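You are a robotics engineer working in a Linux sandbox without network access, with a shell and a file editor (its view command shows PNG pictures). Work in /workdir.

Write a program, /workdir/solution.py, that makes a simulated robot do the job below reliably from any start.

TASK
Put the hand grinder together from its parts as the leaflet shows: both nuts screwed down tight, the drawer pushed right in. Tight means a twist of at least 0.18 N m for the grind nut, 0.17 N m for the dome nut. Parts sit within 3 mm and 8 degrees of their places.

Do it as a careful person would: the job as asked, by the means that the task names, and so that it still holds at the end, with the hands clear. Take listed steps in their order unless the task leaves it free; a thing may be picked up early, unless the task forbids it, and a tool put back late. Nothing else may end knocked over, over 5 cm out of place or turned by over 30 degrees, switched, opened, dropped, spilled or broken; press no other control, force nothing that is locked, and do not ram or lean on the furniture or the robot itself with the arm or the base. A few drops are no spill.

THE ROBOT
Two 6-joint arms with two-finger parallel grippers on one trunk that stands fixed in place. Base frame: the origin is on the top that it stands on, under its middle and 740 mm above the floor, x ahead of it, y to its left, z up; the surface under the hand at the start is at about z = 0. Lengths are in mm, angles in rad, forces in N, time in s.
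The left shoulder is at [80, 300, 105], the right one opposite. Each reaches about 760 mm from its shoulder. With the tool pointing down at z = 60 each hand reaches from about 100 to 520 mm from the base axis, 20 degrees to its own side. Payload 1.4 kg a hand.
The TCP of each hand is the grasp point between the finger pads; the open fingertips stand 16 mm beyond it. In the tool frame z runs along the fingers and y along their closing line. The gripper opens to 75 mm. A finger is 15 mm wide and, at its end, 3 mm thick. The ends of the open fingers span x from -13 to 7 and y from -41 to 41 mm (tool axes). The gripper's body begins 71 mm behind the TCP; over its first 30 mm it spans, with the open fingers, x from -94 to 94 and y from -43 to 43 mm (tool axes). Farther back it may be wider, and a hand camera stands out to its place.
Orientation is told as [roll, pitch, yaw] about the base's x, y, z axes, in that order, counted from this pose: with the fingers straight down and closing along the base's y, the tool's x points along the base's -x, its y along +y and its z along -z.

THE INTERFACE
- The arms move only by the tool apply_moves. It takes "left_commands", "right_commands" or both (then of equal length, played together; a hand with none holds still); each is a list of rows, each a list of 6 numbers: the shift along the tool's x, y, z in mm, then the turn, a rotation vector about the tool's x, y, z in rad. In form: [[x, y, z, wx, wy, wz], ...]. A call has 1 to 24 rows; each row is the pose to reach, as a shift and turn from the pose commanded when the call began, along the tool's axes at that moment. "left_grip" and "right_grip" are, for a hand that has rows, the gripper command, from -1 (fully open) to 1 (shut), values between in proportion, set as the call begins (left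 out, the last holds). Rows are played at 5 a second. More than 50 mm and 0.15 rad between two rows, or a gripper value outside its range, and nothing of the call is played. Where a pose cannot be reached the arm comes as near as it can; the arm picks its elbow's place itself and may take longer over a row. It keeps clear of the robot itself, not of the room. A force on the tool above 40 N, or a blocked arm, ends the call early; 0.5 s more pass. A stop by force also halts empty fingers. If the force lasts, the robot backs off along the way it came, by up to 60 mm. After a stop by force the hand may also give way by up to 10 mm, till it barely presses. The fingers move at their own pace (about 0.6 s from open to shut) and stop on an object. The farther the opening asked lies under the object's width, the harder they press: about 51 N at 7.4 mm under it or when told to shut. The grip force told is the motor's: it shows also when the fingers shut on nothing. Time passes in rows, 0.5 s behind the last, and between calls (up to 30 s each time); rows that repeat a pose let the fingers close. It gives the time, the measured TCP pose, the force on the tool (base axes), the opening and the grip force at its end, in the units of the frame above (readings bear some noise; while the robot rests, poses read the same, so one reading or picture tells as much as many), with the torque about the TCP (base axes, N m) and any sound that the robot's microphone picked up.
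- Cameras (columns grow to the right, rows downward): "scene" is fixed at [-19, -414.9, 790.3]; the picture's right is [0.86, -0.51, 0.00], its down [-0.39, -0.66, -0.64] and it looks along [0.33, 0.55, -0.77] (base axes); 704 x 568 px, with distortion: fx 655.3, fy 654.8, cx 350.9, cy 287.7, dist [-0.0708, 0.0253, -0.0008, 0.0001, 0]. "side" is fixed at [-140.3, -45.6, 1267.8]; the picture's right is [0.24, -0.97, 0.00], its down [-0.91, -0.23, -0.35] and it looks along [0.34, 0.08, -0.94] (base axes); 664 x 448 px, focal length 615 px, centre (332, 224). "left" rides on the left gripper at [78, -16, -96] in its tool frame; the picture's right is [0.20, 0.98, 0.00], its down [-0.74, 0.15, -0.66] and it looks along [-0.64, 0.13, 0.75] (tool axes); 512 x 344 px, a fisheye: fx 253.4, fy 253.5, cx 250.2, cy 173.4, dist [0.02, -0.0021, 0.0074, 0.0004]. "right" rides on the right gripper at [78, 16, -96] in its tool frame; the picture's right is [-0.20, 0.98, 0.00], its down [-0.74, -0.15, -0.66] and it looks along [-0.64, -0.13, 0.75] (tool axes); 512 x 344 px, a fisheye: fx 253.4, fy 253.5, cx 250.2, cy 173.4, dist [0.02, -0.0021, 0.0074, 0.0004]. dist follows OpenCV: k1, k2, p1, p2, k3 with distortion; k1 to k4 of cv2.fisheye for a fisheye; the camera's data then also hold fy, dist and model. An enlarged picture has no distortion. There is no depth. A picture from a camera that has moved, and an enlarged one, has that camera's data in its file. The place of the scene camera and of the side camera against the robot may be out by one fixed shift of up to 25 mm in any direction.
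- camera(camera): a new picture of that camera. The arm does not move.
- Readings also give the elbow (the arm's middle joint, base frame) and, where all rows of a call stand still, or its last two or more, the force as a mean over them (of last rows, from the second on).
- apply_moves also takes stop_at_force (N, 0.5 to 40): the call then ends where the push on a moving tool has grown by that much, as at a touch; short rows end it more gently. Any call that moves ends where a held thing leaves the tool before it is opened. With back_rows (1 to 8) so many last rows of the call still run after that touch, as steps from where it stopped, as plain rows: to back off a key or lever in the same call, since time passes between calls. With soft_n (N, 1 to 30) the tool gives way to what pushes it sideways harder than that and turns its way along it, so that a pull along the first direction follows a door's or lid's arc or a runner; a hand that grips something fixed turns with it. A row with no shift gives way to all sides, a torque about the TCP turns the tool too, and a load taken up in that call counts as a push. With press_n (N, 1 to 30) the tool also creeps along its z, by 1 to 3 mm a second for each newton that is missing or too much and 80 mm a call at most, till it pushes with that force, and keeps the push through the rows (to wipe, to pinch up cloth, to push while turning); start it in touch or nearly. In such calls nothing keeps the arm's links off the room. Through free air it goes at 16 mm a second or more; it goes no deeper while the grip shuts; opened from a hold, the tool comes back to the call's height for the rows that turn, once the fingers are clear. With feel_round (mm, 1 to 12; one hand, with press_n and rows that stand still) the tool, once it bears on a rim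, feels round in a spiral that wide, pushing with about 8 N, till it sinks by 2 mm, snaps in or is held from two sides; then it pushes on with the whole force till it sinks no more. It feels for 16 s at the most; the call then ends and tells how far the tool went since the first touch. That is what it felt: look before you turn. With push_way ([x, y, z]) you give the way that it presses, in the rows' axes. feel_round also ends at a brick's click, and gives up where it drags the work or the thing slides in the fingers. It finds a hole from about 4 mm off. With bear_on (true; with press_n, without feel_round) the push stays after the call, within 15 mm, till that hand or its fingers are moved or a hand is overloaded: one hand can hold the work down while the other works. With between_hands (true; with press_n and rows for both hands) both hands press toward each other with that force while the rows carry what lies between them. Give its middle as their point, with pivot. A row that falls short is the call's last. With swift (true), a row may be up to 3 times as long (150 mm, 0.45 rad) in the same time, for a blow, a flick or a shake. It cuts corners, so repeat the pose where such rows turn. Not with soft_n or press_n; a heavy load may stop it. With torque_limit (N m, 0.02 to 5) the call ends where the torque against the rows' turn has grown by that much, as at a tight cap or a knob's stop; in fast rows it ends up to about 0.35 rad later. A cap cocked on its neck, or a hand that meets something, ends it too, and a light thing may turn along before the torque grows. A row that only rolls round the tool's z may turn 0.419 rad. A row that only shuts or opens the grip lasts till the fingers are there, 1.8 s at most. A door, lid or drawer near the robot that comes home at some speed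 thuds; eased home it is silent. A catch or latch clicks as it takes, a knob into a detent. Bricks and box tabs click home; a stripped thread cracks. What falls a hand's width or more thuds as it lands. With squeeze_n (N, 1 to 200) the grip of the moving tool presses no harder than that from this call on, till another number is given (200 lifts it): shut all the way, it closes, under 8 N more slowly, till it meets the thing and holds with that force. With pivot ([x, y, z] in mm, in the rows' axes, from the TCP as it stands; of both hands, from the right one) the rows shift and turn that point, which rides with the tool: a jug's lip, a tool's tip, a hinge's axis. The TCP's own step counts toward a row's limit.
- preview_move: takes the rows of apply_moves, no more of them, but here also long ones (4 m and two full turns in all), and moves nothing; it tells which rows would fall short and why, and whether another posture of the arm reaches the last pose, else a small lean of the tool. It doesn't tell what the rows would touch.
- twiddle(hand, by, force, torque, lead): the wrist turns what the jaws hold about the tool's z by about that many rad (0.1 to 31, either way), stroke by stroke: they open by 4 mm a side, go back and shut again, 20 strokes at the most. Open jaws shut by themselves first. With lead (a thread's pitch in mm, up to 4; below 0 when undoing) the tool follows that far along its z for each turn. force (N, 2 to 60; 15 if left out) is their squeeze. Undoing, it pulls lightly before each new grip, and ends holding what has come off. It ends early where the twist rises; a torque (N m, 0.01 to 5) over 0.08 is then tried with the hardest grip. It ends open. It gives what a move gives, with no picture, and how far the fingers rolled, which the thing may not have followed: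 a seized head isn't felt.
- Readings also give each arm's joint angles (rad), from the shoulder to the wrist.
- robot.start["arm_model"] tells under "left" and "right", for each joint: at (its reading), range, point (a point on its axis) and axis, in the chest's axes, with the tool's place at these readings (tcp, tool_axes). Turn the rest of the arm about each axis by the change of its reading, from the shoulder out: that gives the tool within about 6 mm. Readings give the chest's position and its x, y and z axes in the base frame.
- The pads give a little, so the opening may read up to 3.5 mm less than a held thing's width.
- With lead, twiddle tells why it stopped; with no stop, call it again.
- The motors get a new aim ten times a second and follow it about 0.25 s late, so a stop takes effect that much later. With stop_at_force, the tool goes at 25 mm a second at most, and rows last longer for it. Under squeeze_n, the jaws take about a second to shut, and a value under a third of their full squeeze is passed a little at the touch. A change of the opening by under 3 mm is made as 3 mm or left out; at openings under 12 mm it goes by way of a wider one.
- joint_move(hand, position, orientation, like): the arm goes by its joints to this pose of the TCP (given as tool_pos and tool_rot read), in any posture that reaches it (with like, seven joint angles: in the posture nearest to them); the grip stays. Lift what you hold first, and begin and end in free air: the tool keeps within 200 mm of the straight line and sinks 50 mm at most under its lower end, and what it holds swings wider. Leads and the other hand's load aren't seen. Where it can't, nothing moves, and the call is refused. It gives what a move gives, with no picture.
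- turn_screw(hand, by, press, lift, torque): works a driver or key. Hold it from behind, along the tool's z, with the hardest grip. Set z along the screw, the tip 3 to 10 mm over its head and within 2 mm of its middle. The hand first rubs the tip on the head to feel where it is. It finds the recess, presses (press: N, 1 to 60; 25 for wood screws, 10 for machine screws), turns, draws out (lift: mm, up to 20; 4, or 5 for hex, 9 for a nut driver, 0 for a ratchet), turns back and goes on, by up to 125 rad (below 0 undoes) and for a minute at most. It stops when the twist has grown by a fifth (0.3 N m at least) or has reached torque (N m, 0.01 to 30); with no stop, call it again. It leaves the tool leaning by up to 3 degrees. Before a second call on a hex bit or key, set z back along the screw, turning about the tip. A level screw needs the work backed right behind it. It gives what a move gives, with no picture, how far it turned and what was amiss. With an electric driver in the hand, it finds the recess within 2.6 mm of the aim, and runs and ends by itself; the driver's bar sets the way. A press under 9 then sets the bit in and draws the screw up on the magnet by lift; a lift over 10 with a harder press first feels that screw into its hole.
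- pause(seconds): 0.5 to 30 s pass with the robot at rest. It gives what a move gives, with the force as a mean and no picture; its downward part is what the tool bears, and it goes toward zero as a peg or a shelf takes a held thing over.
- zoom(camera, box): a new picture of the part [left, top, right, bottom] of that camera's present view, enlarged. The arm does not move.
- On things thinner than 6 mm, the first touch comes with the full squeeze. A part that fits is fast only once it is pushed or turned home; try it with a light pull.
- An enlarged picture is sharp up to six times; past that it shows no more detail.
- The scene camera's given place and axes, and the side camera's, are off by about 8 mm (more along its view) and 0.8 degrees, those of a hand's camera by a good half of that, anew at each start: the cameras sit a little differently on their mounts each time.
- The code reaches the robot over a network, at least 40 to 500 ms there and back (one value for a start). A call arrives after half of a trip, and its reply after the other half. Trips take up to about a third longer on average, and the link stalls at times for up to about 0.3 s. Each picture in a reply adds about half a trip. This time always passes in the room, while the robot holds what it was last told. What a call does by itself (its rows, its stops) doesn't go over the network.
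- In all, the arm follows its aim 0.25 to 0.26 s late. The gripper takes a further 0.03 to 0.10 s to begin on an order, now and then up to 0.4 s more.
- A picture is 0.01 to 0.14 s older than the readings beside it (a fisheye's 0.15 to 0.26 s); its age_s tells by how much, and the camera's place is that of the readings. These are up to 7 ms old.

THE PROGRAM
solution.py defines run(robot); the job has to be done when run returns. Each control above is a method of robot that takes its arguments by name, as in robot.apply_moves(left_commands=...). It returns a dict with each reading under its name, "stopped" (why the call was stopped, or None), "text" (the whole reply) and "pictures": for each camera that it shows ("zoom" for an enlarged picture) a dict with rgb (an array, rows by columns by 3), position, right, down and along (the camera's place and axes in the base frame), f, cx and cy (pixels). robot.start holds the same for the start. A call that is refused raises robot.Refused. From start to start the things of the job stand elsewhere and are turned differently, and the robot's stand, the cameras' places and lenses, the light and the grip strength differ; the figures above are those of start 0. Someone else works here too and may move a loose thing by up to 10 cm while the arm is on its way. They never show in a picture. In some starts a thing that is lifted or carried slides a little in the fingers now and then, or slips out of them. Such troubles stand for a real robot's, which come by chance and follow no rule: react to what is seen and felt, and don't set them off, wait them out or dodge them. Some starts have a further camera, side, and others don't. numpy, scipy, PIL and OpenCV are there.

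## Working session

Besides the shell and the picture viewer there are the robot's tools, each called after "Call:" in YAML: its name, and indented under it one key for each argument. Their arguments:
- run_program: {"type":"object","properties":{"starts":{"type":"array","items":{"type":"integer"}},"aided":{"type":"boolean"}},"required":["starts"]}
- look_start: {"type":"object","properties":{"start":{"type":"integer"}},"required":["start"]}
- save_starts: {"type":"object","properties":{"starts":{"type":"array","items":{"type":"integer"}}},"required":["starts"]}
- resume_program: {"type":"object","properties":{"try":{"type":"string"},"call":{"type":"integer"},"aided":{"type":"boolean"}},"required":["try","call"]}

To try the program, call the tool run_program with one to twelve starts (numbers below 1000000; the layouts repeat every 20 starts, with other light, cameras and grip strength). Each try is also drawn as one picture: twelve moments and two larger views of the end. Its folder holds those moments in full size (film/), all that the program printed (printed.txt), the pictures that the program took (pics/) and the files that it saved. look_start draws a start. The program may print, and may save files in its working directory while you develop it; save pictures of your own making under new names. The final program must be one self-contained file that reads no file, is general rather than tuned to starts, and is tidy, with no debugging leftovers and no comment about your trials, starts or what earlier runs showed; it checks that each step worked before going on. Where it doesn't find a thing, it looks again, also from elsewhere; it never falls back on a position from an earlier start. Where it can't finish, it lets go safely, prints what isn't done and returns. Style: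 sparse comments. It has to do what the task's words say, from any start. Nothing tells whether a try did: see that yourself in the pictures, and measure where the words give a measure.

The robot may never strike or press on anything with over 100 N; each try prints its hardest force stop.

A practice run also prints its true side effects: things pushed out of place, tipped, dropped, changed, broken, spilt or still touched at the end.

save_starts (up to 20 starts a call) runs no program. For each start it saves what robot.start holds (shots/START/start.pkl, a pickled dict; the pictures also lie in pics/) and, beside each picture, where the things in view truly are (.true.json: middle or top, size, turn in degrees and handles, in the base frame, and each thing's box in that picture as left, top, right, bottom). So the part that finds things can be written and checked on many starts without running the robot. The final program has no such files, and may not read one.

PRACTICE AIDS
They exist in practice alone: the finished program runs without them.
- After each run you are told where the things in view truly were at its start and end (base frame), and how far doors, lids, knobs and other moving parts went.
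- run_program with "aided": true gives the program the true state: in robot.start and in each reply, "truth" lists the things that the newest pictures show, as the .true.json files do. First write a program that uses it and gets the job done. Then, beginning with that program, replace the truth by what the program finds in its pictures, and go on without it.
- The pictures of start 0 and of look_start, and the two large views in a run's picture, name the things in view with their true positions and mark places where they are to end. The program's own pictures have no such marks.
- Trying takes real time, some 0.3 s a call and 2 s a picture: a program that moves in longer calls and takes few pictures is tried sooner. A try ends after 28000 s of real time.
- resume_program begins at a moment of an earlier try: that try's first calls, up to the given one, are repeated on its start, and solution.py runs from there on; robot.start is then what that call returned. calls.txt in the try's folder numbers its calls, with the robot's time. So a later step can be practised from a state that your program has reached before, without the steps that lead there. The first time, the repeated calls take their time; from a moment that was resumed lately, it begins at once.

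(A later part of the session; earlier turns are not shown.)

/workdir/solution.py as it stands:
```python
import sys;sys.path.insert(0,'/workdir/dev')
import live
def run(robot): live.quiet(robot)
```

Call:
run_program:
  starts: [40,41,43,44,46,47,48,49,50,51,37,38]

```text
start 40: the program ran to its end; ended at 408 s after 155 calls; force stops 0; side effects: boxmill hopper is still touched; picture: runs/037_start40/film.png
truly, at the start (base frame, mm): hand grinder body middle [395.0, 14.0, 93.0], turned 139.0 degrees; cone burr middle [224.0, 151.0, 21.0], turned 167.0 degrees; ring burr middle [305.0, 310.0, 17.0], turned 61.0 degrees; copper hopper middle [458.0, 165.0, 36.0], turned 120.0 degrees; lock ring middle [220.0, -65.0, 15.0], turned -154.0 degrees; hand grinder crank middle [228.0, 59.0, 28.0], turned 90.0 degrees; hand grinder drawer middle [371.0, -134.0, 31.0], turned -101.0 degrees; grind nut middle [191.0, -27.0, 15.0], turned 0.0 degrees; dome nut middle [198.0, -176.0, 20.0], turned 154.0 degrees; green staff t-shirt middle [462.0, 492.0, 40.0], its own corners (two of the hem, then the upper outer ends) [[515.0, 377.0, 2.0], [345.0, 520.0, 2.0], [349.0, 502.0, 19.0], [515.0, 488.0, 1.0]], the middle of its top edge [395.0, 555.0, 11.0], 14% lying open; grinder parts board middle [333.0, 42.0, 5.0], turned -101.0 degrees; grinder leaflet middle [629.0, 44.0, 133.0], turned -95.0 degrees
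truly, at the end (base frame, mm): hand grinder body middle [384.0, 16.0, 93.0], turned -171.0 degrees; cone burr middle [384.0, 20.0, 85.0], turned -159.0 degrees; ring burr middle [383.0, 20.0, 84.0], turned -4.0 degrees; copper hopper middle [284.0, 218.0, 376.0], turned -179.0 degrees; lock ring middle [220.0, -65.0, 15.0], turned -154.0 degrees; hand grinder crank middle [228.0, 59.0, 28.0], turned 90.0 degrees; hand grinder drawer middle [371.0, -134.0, 31.0], turned -101.0 degrees; grind nut middle [191.0, -27.0, 15.0], turned 0.0 degrees; dome nut middle [198.0, -176.0, 20.0], turned 154.0 degrees; grinder parts board middle [333.0, 42.0, 5.0], turned -101.0 degrees
Trying again: there is no place for the hopper
Trying again: there is no place for the hopper
Trying again: there is no place for the hopper
Trying again: there is no place for the hopper
Trying again: there is no place for the hopper
Trying again: there is no place for the hopper
Stopped, as it did not work in several tries. Not done: the hopper fitted; the grind nut fitted; the grind nut tightened; the lock ring fitted; room m

start 41: the program ran to its end; ended at 1190 s after 580 calls; force stops 0; side effects: none; picture: runs/037_start41/film.png
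truly, at the start (base frame, mm): hand grinder body middle [390.0, 163.0, 93.0], turned 24.0 degrees; cone burr middle [464.0, 359.0, 14.0], turned -92.0 degrees; ring burr middle [226.0, 167.0, 20.0], turned -160.0 degrees; copper hopper middle [259.0, 383.0, 36.0], turned -59.0 degrees; lock ring middle [279.0, 62.0, 15.0], turned -94.0 degrees; hand grinder crank middle [182.0, 39.0, 18.0], turned -80.0 degrees; hand grinder drawer middle [383.0, -21.0, 31.0], turned 126.0 degrees; grind nut middle [246.0, 103.0, 15.0], turned 22.0 degrees; dome nut middle [280.0, -81.0, 20.0], turned 62.0 degrees; grinder parts board middle [320.0, 169.0, 5.0], turned -85.0 degrees; grinder leaflet middle [588.0, 194.0, 133.0], turned -85.0 degrees; green staff t-shirt middle [335.0, 626.0, 40.0], its own corners (two of the hem, then the upper outer ends) [[410.0, 525.0, 2.0], [214.0, 629.0, 2.0], [222.0, 613.0, 19.0], [387.0, 633.0, 1.0]], the middle of its top edge [257.0, 674.0, 11.0], 14% lying open; coffee filter bag middle [790.0, 296.0, 168.0], turned 107.0 degrees; label roll middle [768.0, 528.0, 189.0], turned 95.0 degrees
truly, at the end (base frame, mm): hand grinder body middle [390.0, 163.0, 93.0], turned 23.0 degrees; cone burr middle [392.0, 160.0, 85.0], turned 8.0 degrees; ring burr middle [391.0, 160.0, 84.0], turned -168.0 degrees; copper hopper middle [391.0, 160.0, 108.0], turned -155.0 degrees; lock ring middle [391.0, 159.0, 149.0], turned -70.0 degrees; hand grinder crank middle [429.0, 179.0, 172.0], turned 27.0 degrees; hand grinder drawer middle [400.0, 139.0, 45.0], turned 23.0 degrees; grind nut middle [391.0, 160.0, 139.0], turned 43.0 degrees; dome nut middle [391.0, 160.0, 176.0], turned 95.0 degrees; grinder parts board middle [320.0, 169.0, 5.0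], turned -85.0 degrees; grinder leaflet middle [589.0, 190.0, 133.0], turned -84.0 degrees
Done: the drawer pushed in

start 43: the program ran to its end; ended at 133 s after 45 calls; force stops 0; side effects: none; picture: runs/037_start43/film.png
truly, at the start (base frame, mm): hand grinder body middle [384.0, 58.0, 93.0], turned 163.0 degrees; cone burr middle [147.0, 273.0, 16.0], turned 70.0 degrees; ring burr middle [188.0, 8.0, 20.0], turned 110.0 degrees; copper hopper middle [380.0, 239.0, 36.0], turned -138.0 degrees; lock ring middle [246.0, 110.0, 15.0], turned -115.0 degrees; hand grinder crank middle [303.0, -110.0, 28.0], turned -84.0 degrees; hand grinder drawer middle [409.0, -108.0, 31.0], turned -84.0 degrees; grind nut middle [123.0, 4.0, 5.0], turned -39.0 degrees; dome nut middle [147.0, -175.0, 11.0], turned -119.0 degrees; green staff t-shirt middle [333.0, 533.0, 40.0], its own corners (two of the hem, then the upper outer ends) [[410.0, 434.0, 2.0], [213.0, 535.0, 2.0], [220.0, 519.0, 19.0], [385.0, 541.0, 1.0]], the middle of its top edge [254.0, 580.0, 11.0], 14% lying open; grinder leaflet middle [588.0, 114.0, 133.0], turned -87.0 degrees; grinder parts board middle [323.0, 50.0, 5.0], turned -84.0 degrees; label roll middle [767.0, 443.0, 189.0], turned 96.0 degrees; coffee filter bag middle [793.0, 211.0, 168.0], turned 108.0 degrees
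truly, at the end (base frame, mm): hand grinder body middle [384.0, 58.0, 93.0], turned 163.0 degrees; cone burr middle [147.0, 273.0, 16.0], turned 70.0 degrees; ring burr middle [188.0, 8.0, 20.0], turned 110.0 degrees; copper hopper middle [380.0, 239.0, 36.0], turned -138.0 degrees; lock ring middle [246.0, 110.0, 15.0], turned -115.0 degrees; hand grinder crank middle [303.0, -110.0, 28.0], turned -84.0 degrees; hand grinder drawer middle [409.0, -108.0, 31.0], turned -84.0 degrees; grind nut middle [123.0, 4.0, 5.0], turned -39.0 degrees; dome nut middle [147.0, -175.0, 11.0], turned -119.0 degrees; grinder parts board middle [323.0, 50.0, 5.0], turned -84.0 degrees; grinder leaflet middle [588.0, 114.0, 133.0], turned -87.0 degrees
Trying again: the cone burr cannot be gripped
Trying again: the cone burr cannot be gripped
Trying again: the cone burr cannot be gripped
Trying again: the cone burr cannot be gripped
Trying again: the cone burr cannot be gripped
Trying again: the cone burr cannot be gripped
Stopped, as it did not work in several tries. Not done: the cone burr fitted; the ring burr fitted; the hopper fitted; the grind nut fitted; the grind

start 44: the program ran to its end; ended at 475 s after 184 calls; force stops 0; side effects: boxmill hopper is still touched; picture: runs/037_start44/film.png
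truly, at the start (base frame, mm): hand grinder body middle [338.0, 36.0, 93.0], turned -97.0 degrees; cone burr middle [303.0, 251.0, 21.0], turned -53.0 degrees; ring burr middle [218.0, 180.0, 20.0], turned -91.0 degrees; copper hopper middle [433.0, 230.0, 36.0], turned 170.0 degrees; lock ring middle [235.0, 71.0, 15.0], turned -174.0 degrees; hand grinder crank middle [125.0, 16.0, 13.0], turned 86.0 degrees; hand grinder drawer middle [351.0, -132.0, 31.0], turned -97.0 degrees; grind nut middle [234.0, -38.0, 15.0], turned 154.0 degrees; dome nut middle [234.0, -194.0, 20.0], turned 43.0 degrees; green staff t-shirt middle [408.0, 474.0, 40.0], its own corners (two of the hem, then the upper outer ends) [[461.0, 360.0, 2.0], [291.0, 502.0, 2.0], [295.0, 485.0, 19.0], [461.0, 471.0, 1.0]], the middle of its top edge [342.0, 537.0, 11.0], 14% lying open; grinder parts board middle [300.0, 40.0, 5.0], turned -97.0 degrees; grinder leaflet middle [570.0, 0.0, 133.0], turned -96.0 degrees; label roll middle [812.0, 291.0, 189.0], turned 84.0 degrees
truly, at the end (base frame, mm): hand grinder body middle [338.0, 36.0, 93.0], turned -97.0 degrees; cone burr middle [334.0, 36.0, 85.0], turned -83.0 degrees; ring burr middle [334.0, 37.0, 84.0], turned -48.0 degrees; copper hopper middle [289.0, 223.0, 372.0], turned -147.0 degrees; lock ring middle [235.0, 71.0, 15.0], turned -174.0 degrees; hand grinder crank middle [125.0, 16.0, 13.0], turned 86.0 degrees; hand grinder drawer middle [351.0, -132.0, 31.0], turned -97.0 degrees; grind nut middle [234.0, -38.0, 15.0], turned 154.0 degrees; dome nut middle [234.0, -194.0, 20.0], turned 43.0 degrees; grinder parts board middle [300.0, 40.0, 5.0], turned -97.0 degrees; green staff t-shirt middle [408.0, 474.0, 40.0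], its own corners (two of the hem, then the upper outer ends) [[461.0, 360.0, 2.0], [291.0, 502.0, 2.0], [295.0, 485.0, 19.0], [461.0, 471.0, 1.0]], the middle of its top edge [342.0, 537.0, 11.0], 14% lying open
Trying again: the ring burr was not gripped
Trying again: there is no place for the hopper
Trying again: there is no place for the hopper
Trying again: there is no place for the hopper
Trying again: there is no place for the hopper
Trying again: there is no place for the hopper
Stopped, as it did not work in several tries. Not done: the hopper fitted; the grind nut fitted; the grind nut tightened; the lock ring fitted; room m

start 46: the program ran to its end; ended at 544 s after 220 calls; force stops 0; side effects: none; picture: runs/037_start46/film.png
truly, at the start (base frame, mm): hand grinder body middle [391.0, 33.0, 93.0], turned 87.0 degrees; cone burr middle [268.0, 24.0, 21.0], turned -110.0 degrees; ring burr middle [205.0, 146.0, 20.0], turned 13.0 degrees; copper hopper middle [276.0, -91.0, 36.0], turned 97.0 degrees; lock ring middle [163.0, 11.0, 5.0], turned -88.0 degrees; hand grinder crank middle [270.0, 203.0, 28.0], turned 100.0 degrees; hand grinder drawer middle [425.0, -136.0, 31.0], turned 35.0 degrees; grind nut middle [192.0, -37.0, 15.0], turned 141.0 degrees; dome nut middle [239.0, -174.0, 20.0], turned -166.0 degrees; green staff t-shirt middle [324.0, 455.0, 40.0], its own corners (two of the hem, then the upper outer ends) [[401.0, 355.0, 2.0], [204.0, 456.0, 2.0], [212.0, 440.0, 19.0], [377.0, 463.0, 1.0]], the middle of its top edge [246.0, 501.0, 11.0], 14% lying open; grinder parts board middle [318.0, -3.0, 5.0], turned -83.0 degrees; grinder leaflet middle [591.0, -15.0, 133.0], turned -82.0 degrees; label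 printer cover middle [758.0, 471.0, 246.0], turned to -0.0 degrees (shut 0.0, open 100.0); coffee filter bag middle [786.0, 134.0, 168.0], turned 108.0 degrees
truly, at the end (base frame, mm): hand grinder body middle [412.0, 34.0, 93.0], turned 57.0 degrees; cone burr middle [268.0, 24.0, 21.0], turned -110.0 degrees; ring burr middle [205.0, 146.0, 20.0], turned 13.0 degrees; copper hopper middle [276.0, -91.0, 36.0], turned 97.0 degrees; lock ring middle [163.0, 11.0, 5.0], turned -88.0 degrees; hand grinder crank middle [270.0, 203.0, 28.0], turned 100.0 degrees; hand grinder drawer middle [425.0, -136.0, 31.0], turned 35.0 degrees; grind nut middle [192.0, -37.0, 15.0], turned 141.0 degrees; dome nut middle [239.0, -174.0, 20.0], turned -166.0 degrees; green staff t-shirt middle [324.0, 455.0, 40.0], its own corners (two of the hem, then the upper outer ends) [[401.0, 355.0, 2.0], [204.0, 456.0, 2.0], [212.0, 440.0, 19.0], [377.0, 463.0, 1.0]], the middle of its top edge [246.0, 501.0, 11.0], 14% lying open; grinder parts board middle [318.0, -3.0, 5.0], turned -83.0 degrees
truly, parts that move: label printer cover turns from 0 (shut) to 100 (open) degrees: -0 at the start, -0 to -0 on the way, -0 at the end
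Stopped, as it did not work in several tries. Not done: the body turned to where it can be worked on; the cone
Stopped, as it did not work in several tries. Not done: the body turned to where it can be worked on; the cone burr fitted; the ring burr fitted; the

start 47: the program ran to its end; ended at 672 s after 293 calls; force stops 0; side effects: none; picture: runs/037_start47/film.png
truly, at the start (base frame, mm): hand grinder body middle [434.0, 13.0, 93.0], turned -108.0 degrees; cone burr middle [222.0, -36.0, 21.0], turned 148.0 degrees; ring burr middle [244.0, 275.0, 20.0], turned 109.0 degrees; copper hopper middle [388.0, 239.0, 36.0], turned 36.0 degrees; lock ring middle [234.0, 116.0, 15.0], turned -109.0 degrees; hand grinder crank middle [250.0, 32.0, 28.0], turned -31.0 degrees; hand grinder drawer middle [406.0, -119.0, 31.0], turned -96.0 degrees; grind nut middle [283.0, -53.0, 15.0], turned 54.0 degrees; dome nut middle [200.0, -144.0, 20.0], turned 128.0 degrees; green staff t-shirt middle [472.0, 498.0, 40.0], its own corners (two of the hem, then the upper outer ends) [[525.0, 384.0, 2.0], [354.0, 526.0, 2.0], [358.0, 508.0, 19.0], [524.0, 494.0, 1.0]], the middle of its top edge [405.0, 560.0, 11.0], 14% lying open; grinder parts board middle [353.0, 52.0, 5.0], turned -96.0 degrees; grinder leaflet middle [632.0, 21.0, 133.0], turned -97.0 degrees
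truly, at the end (base frame, mm): hand grinder body middle [435.0, 13.0, 93.0], turned -108.0 degrees; cone burr middle [431.0, 13.0, 85.0], turned -167.0 degrees; ring burr middle [431.0, 14.0, 84.0], turned 45.0 degrees; copper hopper middle [432.0, 13.0, 108.0], turned 74.0 degrees; lock ring middle [431.0, 14.0, 149.0], turned -98.0 degrees; hand grinder crank middle [250.0, 32.0, 28.0], turned -31.0 degrees; hand grinder drawer middle [406.0, -119.0, 31.0], turned -96.0 degrees; grind nut middle [431.0, 14.0, 139.0], turned 86.0 degrees; dome nut middle [200.0, -145.0, 20.0], turned 128.0 degrees; grinder parts board middle [353.0, 52.0, 5.0], turned -96.0 degrees
Trying again: the cone burr is not where it was
Trying again: the drawer cannot be gripped
Trying again: the drawer cannot be gripped
Trying again: the drawer cannot be gripped
Trying again: the drawer cannot be gripped
Trying again: the drawer cannot be gripped
Stopped, as it did not work in several tries. Not done: room made for the crank; the crank fitted; the dome nut fitted; the dome nut tightened; the dr

start 48: the program ran to its end; ended at 647 s after 350 calls; force stops 0; side effects: none; picture: runs/037_start48/film.png
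truly, at the start (base frame, mm): hand grinder body middle [395.0, 67.0, 93.0], turned -94.0 degrees; cone burr middle [385.0, 269.0, 21.0], turned 103.0 degrees; ring burr middle [257.0, 97.0, 20.0], turned -3.0 degrees; copper hopper middle [267.0, 308.0, 36.0], turned 125.0 degrees; lock ring middle [253.0, 3.0, 15.0], turned 11.0 degrees; hand grinder crank middle [428.0, 163.0, 28.0], turned -9.0 degrees; hand grinder drawer middle [397.0, -124.0, 31.0], turned 18.0 degrees; grind nut middle [192.0, -7.0, 5.0], turned 104.0 degrees; dome nut middle [189.0, -139.0, 14.0], turned -97.0 degrees; green staff t-shirt middle [434.0, 511.0, 40.0], its own corners (two of the hem, then the upper outer ends) [[493.0, 400.0, 2.0], [315.0, 533.0, 2.0], [320.0, 516.0, 19.0], [487.0, 510.0, 1.0]], the middle of its top edge [364.0, 570.0, 11.0], 14% lying open; grinder parts board middle [357.0, 70.0, 5.0], turned -94.0 degrees; grinder leaflet middle [622.0, 32.0, 133.0], turned -93.0 degrees
truly, at the end (base frame, mm): hand grinder body middle [396.0, 67.0, 93.0], turned -94.0 degrees; cone burr middle [392.0, 68.0, 85.0], turned 103.0 degrees; ring burr middle [392.0, 67.0, 84.0], turned 4.0 degrees; copper hopper middle [384.0, 57.0, 130.0], turned 22.0 degrees; lock ring middle [253.0, 3.0, 15.0], turned 11.0 degrees; hand grinder crank middle [429.0, 162.0, 28.0], turned -9.0 degrees; hand grinder drawer middle [397.0, -124.0, 31.0], turned 18.0 degrees; grind nut middle [192.0, -7.0, 5.0], turned 104.0 degrees; dome nut middle [189.0, -139.0, 14.0], turned -96.0 degrees; grinder parts board middle [357.0, 70.0, 5.0], turned -94.0 degrees
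Trying again: the cone burr does not go on
Trying again: the hopper is not where it was
Trying again: the hopper is not where it was
Trying again: the hopper is not where it was
Trying again: the hopper was not gripped
Trying again: the hopper was not gripped
Stopped, as it did not work in several tries. Not done: the hopper fitted; the grind nut fitted; the grind nut tightened; the lock ring fitted; room m

start 49: the simulator could not run this start; take another

start 50: the program ran to its end; ended at 906 s after 333 calls; force stops 0; side effects: boxmill hopper is still touched; picture: runs/037_start50/film.png
truly, at the start (base frame, mm): hand grinder body middle [387.0, 105.0, 93.0], turned 135.0 degrees; cone burr middle [367.0, 426.0, 11.0], turned 27.0 degrees; ring burr middle [288.0, 293.0, 15.0], turned -76.0 degrees; copper hopper middle [536.0, 198.0, 36.0], turned -16.0 degrees; lock ring middle [320.0, 216.0, 15.0], turned -107.0 degrees; hand grinder crank middle [212.0, 117.0, 28.0], turned 129.0 degrees; hand grinder drawer middle [298.0, -31.0, 31.0], turned 61.0 degrees; grind nut middle [273.0, 189.0, 15.0], turned -179.0 degrees; dome nut middle [182.0, 8.0, 20.0], turned 127.0 degrees; grinder parts board middle [376.0, 154.0, 5.0], turned -130.0 degrees; grinder leaflet middle [493.0, -128.0, 133.0], turned -132.0 degrees; green staff t-shirt middle [724.0, 449.0, 40.0], its own corners (two of the hem, then the upper outer ends) [[702.0, 325.0, 2.0], [644.0, 539.0, 2.0], [637.0, 522.0, 19.0], [765.0, 416.0, 1.0]], the middle of its top edge [705.0, 538.0, 11.0], 14% lying open
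truly, at the end (base frame, mm): hand grinder body middle [364.0, 95.0, 93.0], turned 176.0 degrees; cone burr middle [363.0, 98.0, 85.0], turned 10.0 degrees; ring burr middle [363.0, 98.0, 84.0], turned -75.0 degrees; copper hopper middle [292.0, 219.0, 362.0], turned 29.0 degrees; lock ring middle [320.0, 216.0, 15.0], turned -107.0 degrees; hand grinder crank middle [212.0, 117.0, 28.0], turned 129.0 degrees; hand grinder drawer middle [298.0, -31.0, 31.0], turned 61.0 degrees; grind nut middle [273.0, 189.0, 15.0], turned -179.0 degrees; dome nut middle [182.0, 8.0, 20.0], turned 127.0 degrees; grinder leaflet middle [493.0, -128.0, 133.0], turned -132.0 degrees; grinder parts board middle [376.0, 154.0, 5.0], turned -130.0 degrees
Trying again: the cone burr does not go on
Trying again: the ring burr is not where it was
Trying again: there is no place for the hopper
Trying again: there is no place for the hopper
Trying again: there is no place for the hopper
Trying again: there is no place for the hopper
Stopped, as it did not work in several tries. Not done: the hopper fitted; the grind nut fitted; the grind nut tightened; the lock ring fitted; room m

start 51: the program ran to its end; ended at 1225 s after 559 calls; force stops 0; side effects: none; picture: runs/037_start51/film.png
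truly, at the start (base frame, mm): hand grinder body middle [439.0, 20.0, 93.0], turned -87.0 degrees; cone burr middle [240.0, 177.0, 21.0], turned 100.0 degrees; ring burr middle [226.0, 238.0, 20.0], turned -30.0 degrees; copper hopper middle [211.0, 84.0, 36.0], turned 56.0 degrees; lock ring middle [264.0, -60.0, 15.0], turned 140.0 degrees; hand grinder crank middle [442.0, 154.0, 28.0], turned 161.0 degrees; hand grinder drawer middle [418.0, -119.0, 31.0], turned -88.0 degrees; grind nut middle [286.0, -4.0, 15.0], turned -12.0 degrees; dome nut middle [173.0, -150.0, 11.0], turned 104.0 degrees; green staff t-shirt middle [402.0, 467.0, 40.0], its own corners (two of the hem, then the upper outer ends) [[467.0, 359.0, 2.0], [283.0, 482.0, 2.0], [288.0, 465.0, 19.0], [455.0, 469.0, 1.0]], the middle of its top edge [329.0, 522.0, 11.0], 14% lying open; grinder parts board middle [341.0, 43.0, 5.0], turned -88.0 degrees; grinder leaflet middle [614.0, 13.0, 133.0], turned -90.0 degrees; label roll middle [824.0, 329.0, 189.0], turned 90.0 degrees
truly, at the end (base frame, mm): hand grinder body middle [439.0, 19.0, 93.0], turned -87.0 degrees; cone burr middle [436.0, 19.0, 85.0], turned 145.0 degrees; ring burr middle [435.0, 19.0, 84.0], turned -83.0 degrees; copper hopper middle [435.0, 19.0, 108.0], turned 94.0 degrees; lock ring middle [436.0, 20.0, 149.0], turned 161.0 degrees; hand grinder crank middle [441.0, -23.0, 172.0], turned -84.0 degrees; hand grinder drawer middle [413.0, 19.0, 45.0], turned -87.0 degrees; grind nut middle [436.0, 19.0, 139.0], turned -15.0 degrees; dome nut middle [436.0, 19.0, 176.0], turned 153.0 degrees; grinder parts board middle [341.0, 42.0, 5.0], turned -88.0 degrees; green staff t-shirt middle [402.0, 467.0, 40.0],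 its own corners (two of the hem, then the upper outer ends) [[467.0, 359.0, 2.0], [283.0, 482.0, 2.0], [288.0, 465.0, 19.0], [455.0, 469.0, 1.0]], the middle of its top edge [329.0, 522.0, 11.0], 14% lying open
Trying again: the right arm was stopped on its way
Trying again: the right arm was stopped on its way
Trying again: the right arm was stopped on its way
Trying again: the right arm was stopped on its way
Trying again: the right arm was stopped on its way
Trying again: the right arm was stopped on its way
Done: the drawer pushed in

start 37: the program ran to its end; ended at 426 s after 132 calls; force stops 0; side effects: boxmill hopper is still touched; picture: runs/037_start37/film.png
truly, at the start (base frame, mm): hand grinder body middle [363.0, -5.0, 93.0], turned -82.0 degrees; cone burr middle [263.0, -25.0, 21.0], turned 173.0 degrees; ring burr middle [238.0, 147.0, 20.0], turned 85.0 degrees; copper hopper middle [399.0, 211.0, 36.0], turned -169.0 degrees; lock ring middle [276.0, -189.0, 15.0], turned 159.0 degrees; hand grinder crank middle [312.0, -171.0, 28.0], turned -82.0 degrees; hand grinder drawer middle [418.0, -164.0, 31.0], turned -82.0 degrees; grind nut middle [194.0, -72.0, 15.0], turned 55.0 degrees; dome nut middle [256.0, -240.0, 20.0], turned -82.0 degrees; green staff t-shirt middle [338.0, 461.0, 40.0], its own corners (two of the hem, then the upper outer ends) [[415.0, 361.0, 2.0], [218.0, 462.0, 2.0], [225.0, 446.0, 19.0], [390.0, 469.0, 1.0]], the middle of its top edge [259.0, 507.0, 11.0], 14% lying open; grinder parts board middle [325.0, -11.0, 5.0], turned -82.0 degrees; grinder leaflet middle [600.0, -8.0, 133.0], turned -82.0 degrees; coffee filter bag middle [798.0, 139.0, 168.0], turned 108.0 degrees; label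 printer cover middle [772.0, 476.0, 246.0], turned to -0.0 degrees (shut 0.0, open 100.0)
truly, at the end (base frame, mm): hand grinder body middle [363.0, -5.0, 93.0], turned -82.0 degrees; cone burr middle [359.0, -6.0, 85.0], turned 155.0 degrees; ring burr middle [359.0, -5.0, 84.0], turned 64.0 degrees; copper hopper middle [286.0, 212.0, 370.0], turned -150.0 degrees; lock ring middle [276.0, -189.0, 15.0], turned 159.0 degrees; hand grinder crank middle [312.0, -171.0, 28.0], turned -82.0 degrees; hand grinder drawer middle [418.0, -164.0, 31.0], turned -82.0 degrees; grind nut middle [194.0, -72.0, 15.0], turned 55.0 degrees; dome nut middle [256.0, -240.0, 20.0], turned -82.0 degrees; green staff t-shirt middle [338.0, 461.0, 40.0], its own corners (two of the hem, then the upper outer ends) [[415.0, 361.0, 2.0], [218.0, 462.0, 2.0], [225.0, 446.0, 19.0], [390.0, 469.0, 1.0]], the middle of its top edge [259.0, 507.0, 11.0], 14% lying open; grinder parts board middle [325.0, -11.0, 5.0], turned -82.0 degrees
truly, parts that move: label printer cover turns from 0 (shut) to 100 (open) degrees: -0 at the start, -0 to -0 on the way, -0 at the end
Trying again: there is no place for the hopper
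Trying again: there is no place for the hopper
Trying again: there is no place for the hopper
Trying again: there is no place for the hopper
Trying again: there is no place for the hopper
Trying again: there is no place for the hopper
Stopped, as it did not work in several tries. Not done: the hopper fitted; the grind nut fitted; the grind nut tightened; the lock ring fitted; room m

start 38: the program ran to its end; ended at 408 s after 139 calls; force stops 0; side effects: boxmill hopper is still touched; picture: runs/037_start38/film.png
truly, at the start (base frame, mm): hand grinder body middle [344.0, 57.0, 93.0], turned 9.0 degrees; cone burr middle [196.0, 134.0, 21.0], turned 26.0 degrees; ring burr middle [283.0, 221.0, 20.0], turned -153.0 degrees; copper hopper middle [204.0, -99.0, 36.0], turned -24.0 degrees; lock ring middle [228.0, 63.0, 15.0], turned 137.0 degrees; hand grinder crank middle [293.0, -133.0, 28.0], turned -90.0 degrees; hand grinder drawer middle [399.0, -117.0, 31.0], turned 126.0 degrees; grind nut middle [206.0, 9.0, 15.0], turned -160.0 degrees; dome nut middle [201.0, -197.0, 20.0], turned -21.0 degrees; green staff t-shirt middle [372.0, 486.0, 40.0], its own corners (two of the hem, then the upper outer ends) [[442.0, 381.0, 2.0], [252.0, 495.0, 2.0], [258.0, 478.0, 19.0], [424.0, 490.0, 1.0]], the middle of its top edge [296.0, 537.0, 11.0], 14% lying open; grinder parts board middle [328.0, 24.0, 5.0], turned -90.0 degrees; grinder leaflet middle [598.0, -13.0, 133.0], turned -89.0 degrees; label roll middle [799.0, 367.0, 189.0], turned 93.0 degrees; coffee filter bag middle [810.0, 134.0, 168.0], turned 104.0 degrees
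truly, at the end (base frame, mm): hand grinder body middle [344.0, 57.0, 93.0], turned 9.0 degrees; cone burr middle [344.0, 54.0, 85.0], turned 7.0 degrees; ring burr middle [344.0, 54.0, 84.0], turned -177.0 degrees; copper hopper middle [288.0, 214.0, 365.0], turned -144.0 degrees; lock ring middle [228.0, 63.0, 15.0], turned 137.0 degrees; hand grinder crank middle [293.0, -133.0, 28.0], turned -90.0 degrees; hand grinder drawer middle [399.0, -117.0, 31.0], turned 126.0 degrees; grind nut middle [206.0, 9.0, 15.0], turned -160.0 degrees; dome nut middle [201.0, -197.0, 20.0], turned -21.0 degrees; green staff t-shirt middle [372.0, 486.0, 40.0], its own corners (two of the hem, then the upper outer ends) [[442.0, 381.0, 2.0], [252.0, 495.0, 2.0], [258.0, 478.0, 19.0], [424.0, 490.0, 1.0]], the middle of its top edge [296.0, 537.0, 11.0], 14% lying open; grinder parts board middle [328.0, 24.0, 5.0], turned -90.0 degrees
Trying again: there is no place for the hopper
Trying again: there is no place for the hopper
Trying again: there is no place for the hopper
Trying again: there is no place for the hopper
Trying again: there is no place for the hopper
Trying again: there is no place for the hopper
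Stopped, as it did not work in several tries. Not done: the hopper fitted; the grind nut fitted; the grind nut tightened; the lock ring fitted; room m
```

```bash
cd /workdir; for s in 40 44 50 37 38 41 51 47; do echo == $s; dev/lg 037_start$s 3 4 | grep -E "^(grip|at grip|width|in hand)" | head -4; done; echo; dev/lg 037_start51 | grep -E "^stopped" | grep -v torque | sort | uniq -c; grep -m1 "^stopped" runs/037_start51/log.txt; ls runs/037_start49; tail -5 runs/037_start49/log.txt
```

```text
== 40
grip hopper left 0.81 0.33 0.81 phi 40.0 tilt 40.0 20
at grip [-0.44 -0.48 0.5 0. 0. 0.]
width 18.9
in hand left 0.67 0.41 [13.92 -0.13 24.11] 2.18
== 44
grip hopper left 0.67 0.15 0.67 phi 40.0 tilt 39.97 20
at grip [-0.05 1.06 -1.15 -0. 0. -0.]
width 18.9
in hand left 0.67 0.09 [13.56 -0.03 24.31] 1.71
== 50
grip hopper left 0.56 0.1 0.56 phi 40.0 tilt 40.07 20
at grip [-0.29 -0.13 0.05 0. -0. -0.]
width 18.9
in hand left 0.64 0.06 [13.68 0.19 23.35] 1.26
== 37
grip hopper left 0.66 0.24 0.66 phi 40.0 tilt 39.97 20
at grip [0.08 0.4 0.71 0. 0. 0.]
width 18.8
in hand left 0.64 0.18 [15.19 0.01 23.86] 1.41
== 38
grip hopper left 0.47 0.04 0.47 phi 40.0 tilt 40.02 20
at grip [0.39 -0.72 0.77 0. -0. 0.]
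width 19.5
in hand left 0.64 0.09 [14.18 -0.04 24.32] 2.18
== 41
grip hopper left 0.65 0.14 0.65 phi 40.0 tilt 40.01 20
at grip [0.76 0.39 0.96 0. -0. 0.]
width 18.2
in hand left 0.68 3.52 [16.87 0.12 24.13] 1.71
== 51
grip hopper left 0.5 0.05 0.5 phi 40.0 tilt 39.98 20
at grip [-0.33 0.19 0.61 -0. 0. -0.]
width 19.0
in hand left 0.69 1.23 [14.45 0.26 26.14] 1.7
== 47
grip hopper left 0.67 0.24 0.67 phi 40.0 tilt 40.0 20
at grip [-0.32 0.21 0.48 -0. -0. 0.]
width 18.9
in hand left 0.71 0.02 [15.04 0.11 25.62] 1.07

stopped: stopped in row 16 (left hand): the torque grew by the amount asked; the commanded pose is now the measured onels: cannot access 'runs/037_start49': No such file or directory
tail: cannot open 'runs/037_start49/log.txt' for reading: No such file or directory
```

```bash
cd /workdir && dev/lg 037_start51 9 10 | grep -vE "^(body|sight|low)" | head -40; grep -v "apply_moves$\|zoom$\|camera$" runs/037_start51/calls.txt | head -12 | cut -c1-250; echo; dev/lg 037_start46 0 1 | grep -vE "^(found [^b]|unsure|turn costs| )" | head -42
```

```text
#### step 9 fit ('dome nut',) call 379 cpu 174
grip dome nut left 5.22 0.82 inf phi 110.0 tilt 39.64 24.0
inspect dome nut 0.28 0.59 False 0.74
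at grip [-0.19 0.09 0.32 -0. -0. 0.]
width 23.2
in hand left 0.64 0.23 [4.08 -0.04 10.64] 147.48
in hand left 0.61 0.65 [4.14 -0.04 10.73] 90.19
inspect dome nut 0.39 0.6 False 0.94
grip dome nut left 1.03 0.59 1.03 phi 80.0 tilt 9.1 24.0
inspect dome nut 0.46 0.68 False 0.92
at grip [-0.79 0.34 0.07 0. 0.01 0.]
width 22.0
in hand left 0.64 0.21 [-0.33 -0.2 9.85] 89.52
peck [0. 0.] 7 [7.9 0.71 0. 0.]
seat dome nut right [0.64 0.7] [7.14 0.21 1.21 0.] 1.84
seat dome nut left [0.14 0.56] [7.48 0.34 1.46 0.] 0.89
seat dome nut scene [0.63 0.67] [7.47 0.34 1.44 0.] 0.88
Done: the dome nut fitted
1 0.8 s joint_move
2 1.8 s joint_move
94 233.7 s joint_move
100 239.0 s joint_move
106 244.0 s joint_move
112 249.1 s joint_move
118 254.3 s joint_move
124 259.3 s joint_move
130 264.3 s joint_move

#### step 0 turn_body () call 27 cpu 84
arc left 0.3 [0.32 -1.58]
body right 0.75 1.14
shaft width 7.4
lift [0. 0. 3. 0. 0. 0.] [1.22 -1.62 -0.82 -0.29 -0.28 0.28] [-1.8, 2.8, 0.0]
lift [-0.58 0.12 2.16 -0.42 -0.58 -0.47] [1.22 -1.62 8.18 -0.29 -0.28 0.28] [-2.4, 2.7, -4.1]
lift [-0.28 0.83 0.66 -0.41 -0.76 -0.49] [0.63 -1.51 16.33 -0.71 -0.86 -0.19] [9.2, -7.8, -0.9]
turned [-1.32 2.75 1.8 1.78 0.91 0.61] [-1.7, -1.3, -3.8] 7.4
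found body side 0.79 [388.84 34.85 92.98] 0.05
arc left 0.3 [0.33 -1.67]
body right 0.75 0.67
shaft width 7.4
lift [0. 0. 3. 0. 0. 0.] [0.9 -2.26 -0.97 -0.18 -0.17 -0.05] [-2.4, 2.8, -0.1]
lift [-0.4 0.62 1.95 -0.52 -0.75 -0.35] [0.9 -2.26 8.03 -0.18 -0.17 -0.05] [-2.6, 3.1, -4.1]
lift [-0.29 0.72 1.45 -0.46 -0.61 -0.32] [0.51 -1.64 15.97 -0.7 -0.92 -0.4] [-0.1, 0.4, -3.5]
lift [-1.39 0.03 0.84 -0.42 -0.72 -0.26] [0.22 -0.91 23.43 -1.16 -1.53 -0.71] [-6.1, 6.3, -10.4]
turned [-2.4 2.22 3.9 1.88 0.72 -0.27] [8.5, -7.7, -0.5] 7.4
found body side 0.78 [389.44 36.82 92.98] 0.05
arc left 0.3 [0.33 -1.67]
body right 0.75 0.33
shaft width 7.4
lift [0. 0. 3. 0. 0. 0.] [0.79 -2.2 -0.15 -0.28 -0.11 0.08] [-2.3, 2.7, 0.2]
lift [-0.49 0.52 2.05 -0.47 -0.73 -0.56] [0.79 -2.2 8.85 -0.28 -0.11 0.08] [-3.7, 3.6, -2.4]
lift [-0.58 0.63 1.24 -0.47 -0.73 -0.56] [0.3 -1.68 16.9 -0.75 -0.84 -0.49] [-0.5, 0.3, -3.3]
lift [-0.91 0.84 0.26 -0.31 -0.55 0.13] [-0.28 -1.05 24.14 -1.22 -1.57 -1.05] [7.7, -6.6, -0.7]
turned [-2.12 3.94 3.21 2.01 0.63 0.03] [-2.8, 2.4, -6.5] 7.4
found body side 0.75 [389.23 38.87 93.01] 0.03
arc left 0.3 [0.33 -1.67]
body right 0.72 0.43
shaft width 7.4
lift [0. 0. 3. 0. 0. 0.] [0.31 -2.3 -1.14 -0.4 -0.03 0.25] [0.2, -0.3, 1.4]
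lift [0. 0.01 2.57 -0.26 -0.53 -0.25] [0.31 -2.3 7.86 -0.4 -0.03 0.25] [-4.1, 3.3, -5.9]
lift [-1.29 1.03 1.34 -0.43 -0.97 -0.53] [0.31 -2.29 16.43 -0.65 -0.56 -0.01] [-1.9, 3.4, -7.8]
lift [-1.19 0.83 0.66 -0.23 -0.58 -0.42] [-0.98 -1.26 23.77 -1.09 -1.52 -0.54] [3.1, -0.9, -6.1]
turned [1.69 1.52 2.13 1.32 0.17 0.58] [-1.1, 1.3, -8.0] 7.4
found body side 0.78 [394.61 38.08 93.02] 0.02
arc left 0.3 [0.34 -1.66]
body right 0.75 0.25
shaft width 7.4
lift [0. 0. 3. 0. 0. 0.] [-0.29 -2.82 -1.9 -0.11 0.13 -0.11] [-0.8, 1.9, -0.5]
lift [-0.39 0.42 1.97 -0.25 -0.53 -0.42] [-0.29 -2.82 7.1 -0.11 0.13 -0.11] [-2.5, 2.8, -4.9]
lift [-1.41 1.04 0.83 -0.59 -0.85 -0.22] [-0.68 -2.4 15.07 -0.36 -0.4 -0.54] [0.3, 0.0, -4.4]
```

```bash
cd /workdir && ls -d runs/02[6-9]*; for r in 027 028; do tail -22 runs/$r*/solution.py | cut -c1-170; cut -c1-150 runs/$r*/printed.txt | sed 's/  */ /g'| tail -14; done
```

```text
runs/026_start5
runs/027_start5
runs/028_start5
runs/029_start5
import sys; sys.path.insert(0,'/workdir/dev')
from ex import *
def run(robot):
    L,R=arms(robot);L.home();R.home();B=B5;a=L;t=.8;az=azim(a.h,B)
    y=az+.85;G=grasp([*B[:2],75],y,t);U=G.copy();U[:3,3]-=G[:3,2]*60
    a.goj(tool([300,250,220],-.2,.6));a.goj(cmd_of(a.h,up(U,60)),grip=-1);reach(a,U);reach(a,G);print(st(a,'body'))
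    for k in range(2):
        a.gol(a.cmd,hold=6,grip=1,squeeze_n=200);a.show('g');zoom_at(robot,'scene',B+[0,0,100],90)
        for j in range(4):
            arc(a,B,75+k*20,y,y-.425,t,step=.08);y-=.425;print(a.err()[0].round(1),a.err()[1].round(1),a.r['left_ft_force'],a.r['left_wrist_torque'],st(a,'body')[1:],tail
        a.gol(cmd_of(a.h,grasp([*B[:2],75],y,t)));a.gol(a.cmd,hold=4,grip=-1);print(st(a,'body'));B=shaft(a)
        if k==0: arc(a,B,77,y,az+.85,t);y=az+.85;reach(a,grasp([*B[:2],75],y,t))
    release(a,75,70)
 arc(a,B,75+k*20,y,y-.425,t,step=.08);y-=.425;print(a.err()[0].round(1),a.err()[1].round(1),a.r['left_ft_force'],a.r['left_wrist_torque'],st(a,'bod
 ~~~^^^^^^^^^^^^^^^^^^^^^^^^^^^^^^^^^
 File "/workdir/dev/ex.py", line 52, in arc
 return a.play([cmd_of(a.h,grasp([*B[:2],z],y,t,out)) for y in np.linspace(y0,y1,n+1)[1:]],**kw)
 ~~~~~~^^^^^^^^^^^^^^^^^^^^^^^^^^^^^^^^^^^^^^^^^^^^^^^^^^^^^^^^^^^^^^^^^^^^^^^^^^^^^^^^^^
 File "/workdir/dev/arm.py", line 21, in play
 s.r=s.robot.apply_moves(**a,**kw);s.cmd=ch[-1]
 ~~~~~~~~~~~~~~~~~~~^^^^^^^^^^
 ~~~~~~~~~~~~^^
Refused: row 1 steps farther than a row can; nothing moved
import sys; sys.path.insert(0,'/workdir/dev')
from ex import *
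def run(robot):
    L,R=arms(robot);L.home();R.home();B=B5;a=L;t=.75;az=azim(a.h,B)
    y=az+.85;G=grasp([*B[:2],105],y,t,out=0);U=G.copy();U[:3,3]-=G[:3,2]*60
    a.goj(tool([300,250,220],-.2,.6));a.goj(cmd_of(a.h,up(U,60)),grip=grip_of(40));reach(a,U);reach(a,G);print(st(a,'body'))
    a.gol(a.cmd,hold=7,grip=1,squeeze_n=200);a.show('g');P0=a.T[:3,3];C0=a.cmd
    for j in range(12):
        e=P0-a.T[:3,3];shift(a,[.7*e[0],.7*e[1],8],hold=1);print(-e.round(1),a.err()[0].round(1),a.err()[1].round(1),a.r['left_ft_force'],st(a,'body')[1:],tail(a))
        if a.T[2,3]>P0[2]+10: break
    zoom_at(robot,'scene',B+[0,0,100],110)
    off=a.cmd[:3,3]-C0[:3,3]
    for j in range(4):
        a.play([up(cmd_of(a.h,grasp([*B[:2],105],yy,t,0)),off) for yy in np.linspace(y,y-.425,6)[1:]]);y-=.425
        print(a.err()[0].round(1),a.err()[1].round(1),a.r['left_ft_force'],a.r['left_wrist_torque'],st(a,'body')[1:],tail(a))
    a.gol(cmd_of(a.h,grasp([*B[:2],105],y,t,0)),step=4);print(st(a,'body'))
    release(a,40,70);print(st(a,'body'))
[-0. -0. -0.] [-0.8 0. -6.1] [-0.1 -0.1 0.1] [-1.8, 3.3, -5.7] ([384.0, 21.0, 93.0], -85.0, 0) []
[0.3 0.4 0.2] [ -2.9 0.3 -13.7] [0.3 1.3 0.2] [-0.6, 3.8, -7.2] ([382.0, 21.0, 93.0], -85.0, 0) []
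[-2. 0.4 0.6] [ -4.7 0.1 -20.5] [0.3 2.6 0.2] [-1.4, 4.0, -9.2] ([382.0, 21.0, 93.0], -85.0, 0) []
[-2.4 -0.1 1.8] [ -6.7 -0.9 -27.6] [0.6 3.5 0.1] [-0.1, 1.8, -10.7] ([381.0, 20.0, 94.0], -85.0, 1) []
[-2.7 -1. 2.7] [ -8.2 -1.8 -34.4] [0.7 4.4 0.2] [0.8, -0.2, -13.1] ([381.0, 20.0, 94.0], -85.0, 1) []
[-2.3 -1.2 3.9] [-11.1 -2. -40.8] [ 1.3 6. -0. ] [0.5, 0.9, -13.9] ([379.0, 21.0, 95.0], -85.0, 2) []
[-3.6 -0.6 5.5] [-16.4 -0.4 -46.4] [ 2.2 7.6 -0.3] [-1.9, 1.8, -14.3] ([376.0, 23.0, 97.0], -86.0, 3) []
[-6.4 1.5 7.9] [-21.8 2.3 -51.7] [ 3.2 9.2 -0.8] [-2.5, 3.4, -19.0] ([374.0, 25.0, 99.0], -86.0, 5) []
[-19.8 12.6 -53.7] [6.4 9.2 0.3] [3.1, -3.6, -13.4] [0.01, -0.03, 0.12] ([378.0, 35.0, 99.0], -105.0, 5) []
[-24.4 18.3 -58.8] [ 8.1 10. 0.5] [-4.7, 3.6, -17.4] [-0.07, -0.02, 0.2] ([374.0, 39.0, 93.0], -116.0, 0) []
[-24.9 31.2 -54. ] [10.4 9.6 1.9] [-0.5, -0.2, -13.2] [0.31, 0.2, 0.02] ([372.0, 51.0, 97.0], -136.0, 3) []
[-13.2 25.9 -50.5] [10.3 7. 1.3] [-12.3, 5.6, -19.3] [0.31, -0.03, 0.13] ([380.0, 46.0, 101.0], -146.0, 7) []
('body', [376.0, 38.0, 93.0], -140.0, 0)
('body', [376.0, 38.0, 93.0], -140.0, 0)
```

```bash
cd /workdir && dev/lg 037_start51 2 3 | grep -vE "^(low)" | head -24; grep -n "out of reach" -r runs/*/printed.txt | head -3 | cut -c1-420
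```

```text
#### step 2 fit ('ring burr',) call 79 cpu 120
grip ring burr right 0.81 0.14 0.81 phi 40.0 tilt 40.02 44.0
inspect ring burr 0.95 0.83 True 2.75
at grip [-0.77 0.59 -0.63 0. 0. -0.]
width 43.3
in hand right 0.84 0.42 [4.64 -0.04 13.36] 1.21
body left 0.72 1.8
Trying again: the right arm was stopped on its way
in hand right 0.8 7.28 [4.76 -0. 13.21] 2.29
body left 0.73 0.46
Trying again: the right arm was stopped on its way
in hand right 0.77 6.64 [4.76 -0.01 13.16] 3.79
body left 0.72 0.17
Trying again: the right arm was stopped on its way
in hand right 0.78 0.06 [4.76 -0.01 13.15] 5.29
body left 0.73 0.12
Trying again: the right arm was stopped on its way
in hand right 0.78 3.7 [4.78 0.02 13.12] 6.15
body left 0.73 0.02
Trying again: the right arm was stopped on its way
in hand right 0.82 0.79 [4.86 0.06 13.02] 7.53
body left 0.73 0.15
Trying again: the right arm was stopped on its way
in hand right 0.8 3.15 [4.77 0.02 13.11] 8.22
runs/003_start0/printed.txt:2:== up {'stopped': None, 't': 0.8, 'left_tool_pos': [393.4, 295.7, 147.6], 'left_tool_rot': [-0.005, 0.028, -0.002], 'left_ft_force': [-4.6, 0.2, -3.1], 'left_wrist_torque': [-0.03, -0.06, -0.05], 'left_width': 75.0, 'left_grip_force': 0.0, 'left_joint angles': [0.009, 0.454, 0.0, 1.182, 1.534, 1.566, 0.009], 'left_elbow': [195.9, 299.1, 342.0], 'left hand out of reach, approached as far 
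runs/003_start0/printed.txt:3:"t: 0.8\nleft_tool_pos: [393.4, 295.7, 147.6]\nleft_tool_rot: [-0.005, 0.028, -0.002]\nleft_ft_force: [-4.6, 0.2, -3.1]\nleft_wrist_torque: [-0.03, -0.06, -0.05]\nleft_width: 75.0\nleft_grip_force: 0.0\nleft_joint angles: [0.009, 0.454, 0.0, 1.182, 1.534, 1.566, 0.009]\nleft_elbow: [195.9, 299.1, 342.0]\nleft hand out of reach, approached as far as the arm can: row 1 (row 1: joint 4 at i
runs/008_start5/printed.txt:1:   !! None ["right hand out of reach, approached as far as the arm can: row 3 (row 3: the arm would meet the robot's body; short by 3.0 mm and 0.052 rad)"]
```

```bash
cd /workdir && head -8 runs/027*/printed.txt | cut -c1-190 | sed 's/  */ /g'; dev/lg 037_start48 1 4 | grep -vE "^(low|body|unsure|found [^hc])" | head -75
```

```text
('body', [384.0, 21.0, 93.0], -85.0, 0)
g t 14.3 pos [380.7 30.8 86. ] err [ 0.9 -0.6 4.1] [ 0.2 -0.9 0.2] F [-0.7, -0.7, 1.7] Tq [0.26, 0.03, 0.03] w 57.8 51.8
[-1.7 1.2 0.9] [-0.3 -0.1 2.6] [-4.0, -0.4, -0.6] [-0.13, 0.02, 0.58] ([383.0, 22.0, 93.0], -89.0, 0) []
 !! stopped in row 6 (left hand): the held thing left the tool; the commanded pose is now the measured one []
[0. 0. 0.] [0. 0. 0.] [2.9, -0.8, -0.2] [0.01, 0.57, -0.19] ([383.0, 24.0, 93.0], -99.0, 0) ['stopped in row 6 (left hand): the held thing left the tool; the commanded pose is now the measur
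[-1. 1.4 7.2] [-0.5 0.1 1.3] [-2.6, 1.4, 0.8] [-0.14, -0.06, 0.25] ([383.0, 24.0, 93.0], -99.0, 0) []
[-1.7 0. 7.4] [-0.3 0.5 1.2] [-4.0, 2.0, 3.0] [0.06, 0.0, 0.18] ([383.0, 24.0, 93.0], -99.0, 0) []
('body', [383.0, 24.0, 93.0], -99.0, 0)
#### step 1 fit ('cone burr',) call 26 cpu 82
grip cone burr left 1.88 0.93 1.88 phi 40.0 tilt 40.01 29.0
inspect cone burr 0.72 0.68 True 5.05
at grip [-1.23 0.04 0.57 0. 0. 0.01]
width 27.4
in hand left 0.72 0.09 [-2.8 0.03 11.31] 0.93
sight right [0.62 3.33 0.38 3.33] [-0.29 -2.06 115.47] 4.08
sight left [0.75 6.37 0.71 0.41] [4.67 2.92 114.17] 1.99
sight scene [0.59 165.18 0.4 165.18] [12.35 16.48 114.14] 2.33
sight side [0. 165.18 0. 165.18] [12.35 16.48 114.14] 2.33
sight right [0.41 165.18 0.59 2.6] [-0.56 -2.69 106.29] 2.03
sight left [0.77 25.57 0.75 0.32] [-2.44 -6.42 106.2] 1.1
sight scene [0.72 6.04 0.26 6.04] [-2.16 -5.77 106.21] 1.05
sight side [0.04 6.04 0. 6.04] [-2.16 -5.77 106.21] 1.05
peck [0. 0.] 92.5 [100.79 4.6 0.03 0.]
sight right [0.41 6.04 0.61 0.68] [-0.4 -0.19 106.83] 1.55
sight left [0.73 13.34 0.74 2.43] [-1.43 -1.91 105.46] 0.98
sight scene [0.74 4.47 0.09 4.47] [-1.33 -1.65 105.38] 0.97
sight side [0. 4.47 0. 4.47] [-1.33 -1.65 105.38] 0.97
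peck [0. 0.] 92.5 [100.3 4.48 0.03 0.]
peck [1.8 0.] 92.5 [99.95 5.12 0.03 0.]
peck [0.9 1.56] 92.5 [100.13 2.82 0.02 0.]
peck [-0.9 1.56] 92.5 [99.94 2.25 0.03 0.]
peck [-1.8 0.] 92.5 [100.08 3.34 0.02 0.]
peck [-0.9 -1.56] 92.5 [99.89 5.12 0.03 0.]
peck [0.9 -1.56] 92.5 [99.99 6.05 0.02 0.]
peck [3.4 0.] 92.5 [100.09 5.93 0.02 0.]
peck [2.4 2.4] 92.5 [99.38 3.41 0.02 0.]
peck [0. 3.4] 92.5 [99.51 1.81 0.02 0.]
peck [-2.4 2.4] 92.5 [99.37 0.77 0.02 0.]
peck [-3.4 0.] 92.5 [99.33 3.87 0.01 0.]
peck [-2.4 -2.4] 92.5 [99.65 4.66 0.02 0.]
peck [-0. -3.4] 92.5 [99.34 4.9 0.02 0.]
peck [2.4 -2.4] 92.5 [99.51 5.51 0.02 0.]
Trying again: the cone burr does not go on
in hand left 0.37 4.47 [-3.86 0.28 12.58] 0.26
sight right [0.66 2.22 0.6 0.61] [-1.63 -2.39 117.65] 2.23
sight left [0.75 9.89 0.67 1.43] [-1.38 -2.34 118.04] 0.73
sight scene [0.7 112.49 0.54 74.69] [-1.15 -0.91 116.34] 5.31
sight side [0. 74.69 0. 74.69] [-1.15 -0.91 116.34] 5.31
sight right [0.39 74.69 0.55 28.06] [-9.36 9.79 94.79] 4.0
sight left [0.74 50.41 0.68 31.69] [-0.05 -0.7 107.04] 2.16
sight scene [0.67 44.64 0.52 25.59] [3.38 -2.04 109.69] 1.58
sight side [0. 25.59 0. 25.59] [3.38 -2.04 109.69] 1.58
peck [0. 0.] 92.5 [103.49 0.71 0.03 0.]
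sight right [0.63 46.54 0.56 5.03] [-1.78 -1.99 106.24] 1.97
sight left [0.79 0.89 0.68 4.14] [-2.87 -1.47 104.8] 0.78
sight scene [0.72 42.56 0.58 22.23] [-1.84 1.68 104.5] 1.2
sight side [0. 22.23 0. 22.23] [-1.84 1.68 104.5] 1.2
peck [0. 0.] 92.5 [100.74 0.84 0.02 0.]
peck [1.8 0.] 92.5 [100.91 1.48 0.02 0.]
peck [0.9 1.56] 92.5 [100.73 1. 0.02 0.]
peck [-0.9 1.56] 92.5 [100.96 1.3 0.02 0.]
peck [-1.8 0.] 92.5 [101.09 1.46 0.02 0.]
peck [-0.9 -1.56] 92.5 [101.05 2.03 0.02 0.]
peck [0.9 -1.56] 92.5 [101.03 1.98 0.02 0.]
peck [3.4 0.] 92.5 [100.93 4.35 0.02 0.]
peck [2.4 2.4] 92.5 [101.08 2.95 0.02 0.]
peck [0. 3.4] 92.5 [100.74 3.23 0.02 0.]
peck [-2.4 2.4] 92.5 [100.81 3.5 0.02 0.]
peck [-3.4 0.] 92.5 [100.89 2.93 0.02 0.]
peck [-2.4 -2.4] 92.5 [101.06 3.81 0.02 0.]
peck [-0. -3.4] 92.5 [91.48 4.58 0. 0.]
seat cone burr right [0.67 0.76] [-0.22 2.02 2.53 0.] 2.03
seat cone burr left [0.75 0.8] [-1.26 1.91 1.85 0.] 0.84
Done: the cone burr fitted
#### step 2 fit ('ring burr',) call 212 cpu 98
grip ring burr right 0.75 0.08 0.75 phi 40.0 tilt 40.01 44.0
inspect ring burr 0.96 0.81 True 3.55
at grip [-0.15 -0.21 0.37 0. 0. 0.]
width 43.3
in hand right 0.67 1.34 [5.56 -0.03 14.15] 2.03
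sight left [0.69 2.51 0.61 2.92] [2.37 -7.75 112.56] 2.47
sight right [0.67 4.83 0.69 1.47] [1.83 -7.69 113.42] 0.58
sight left [0.18 1.47 0.6 2.25] [-2.51 0.85 17.51] 1.21
```

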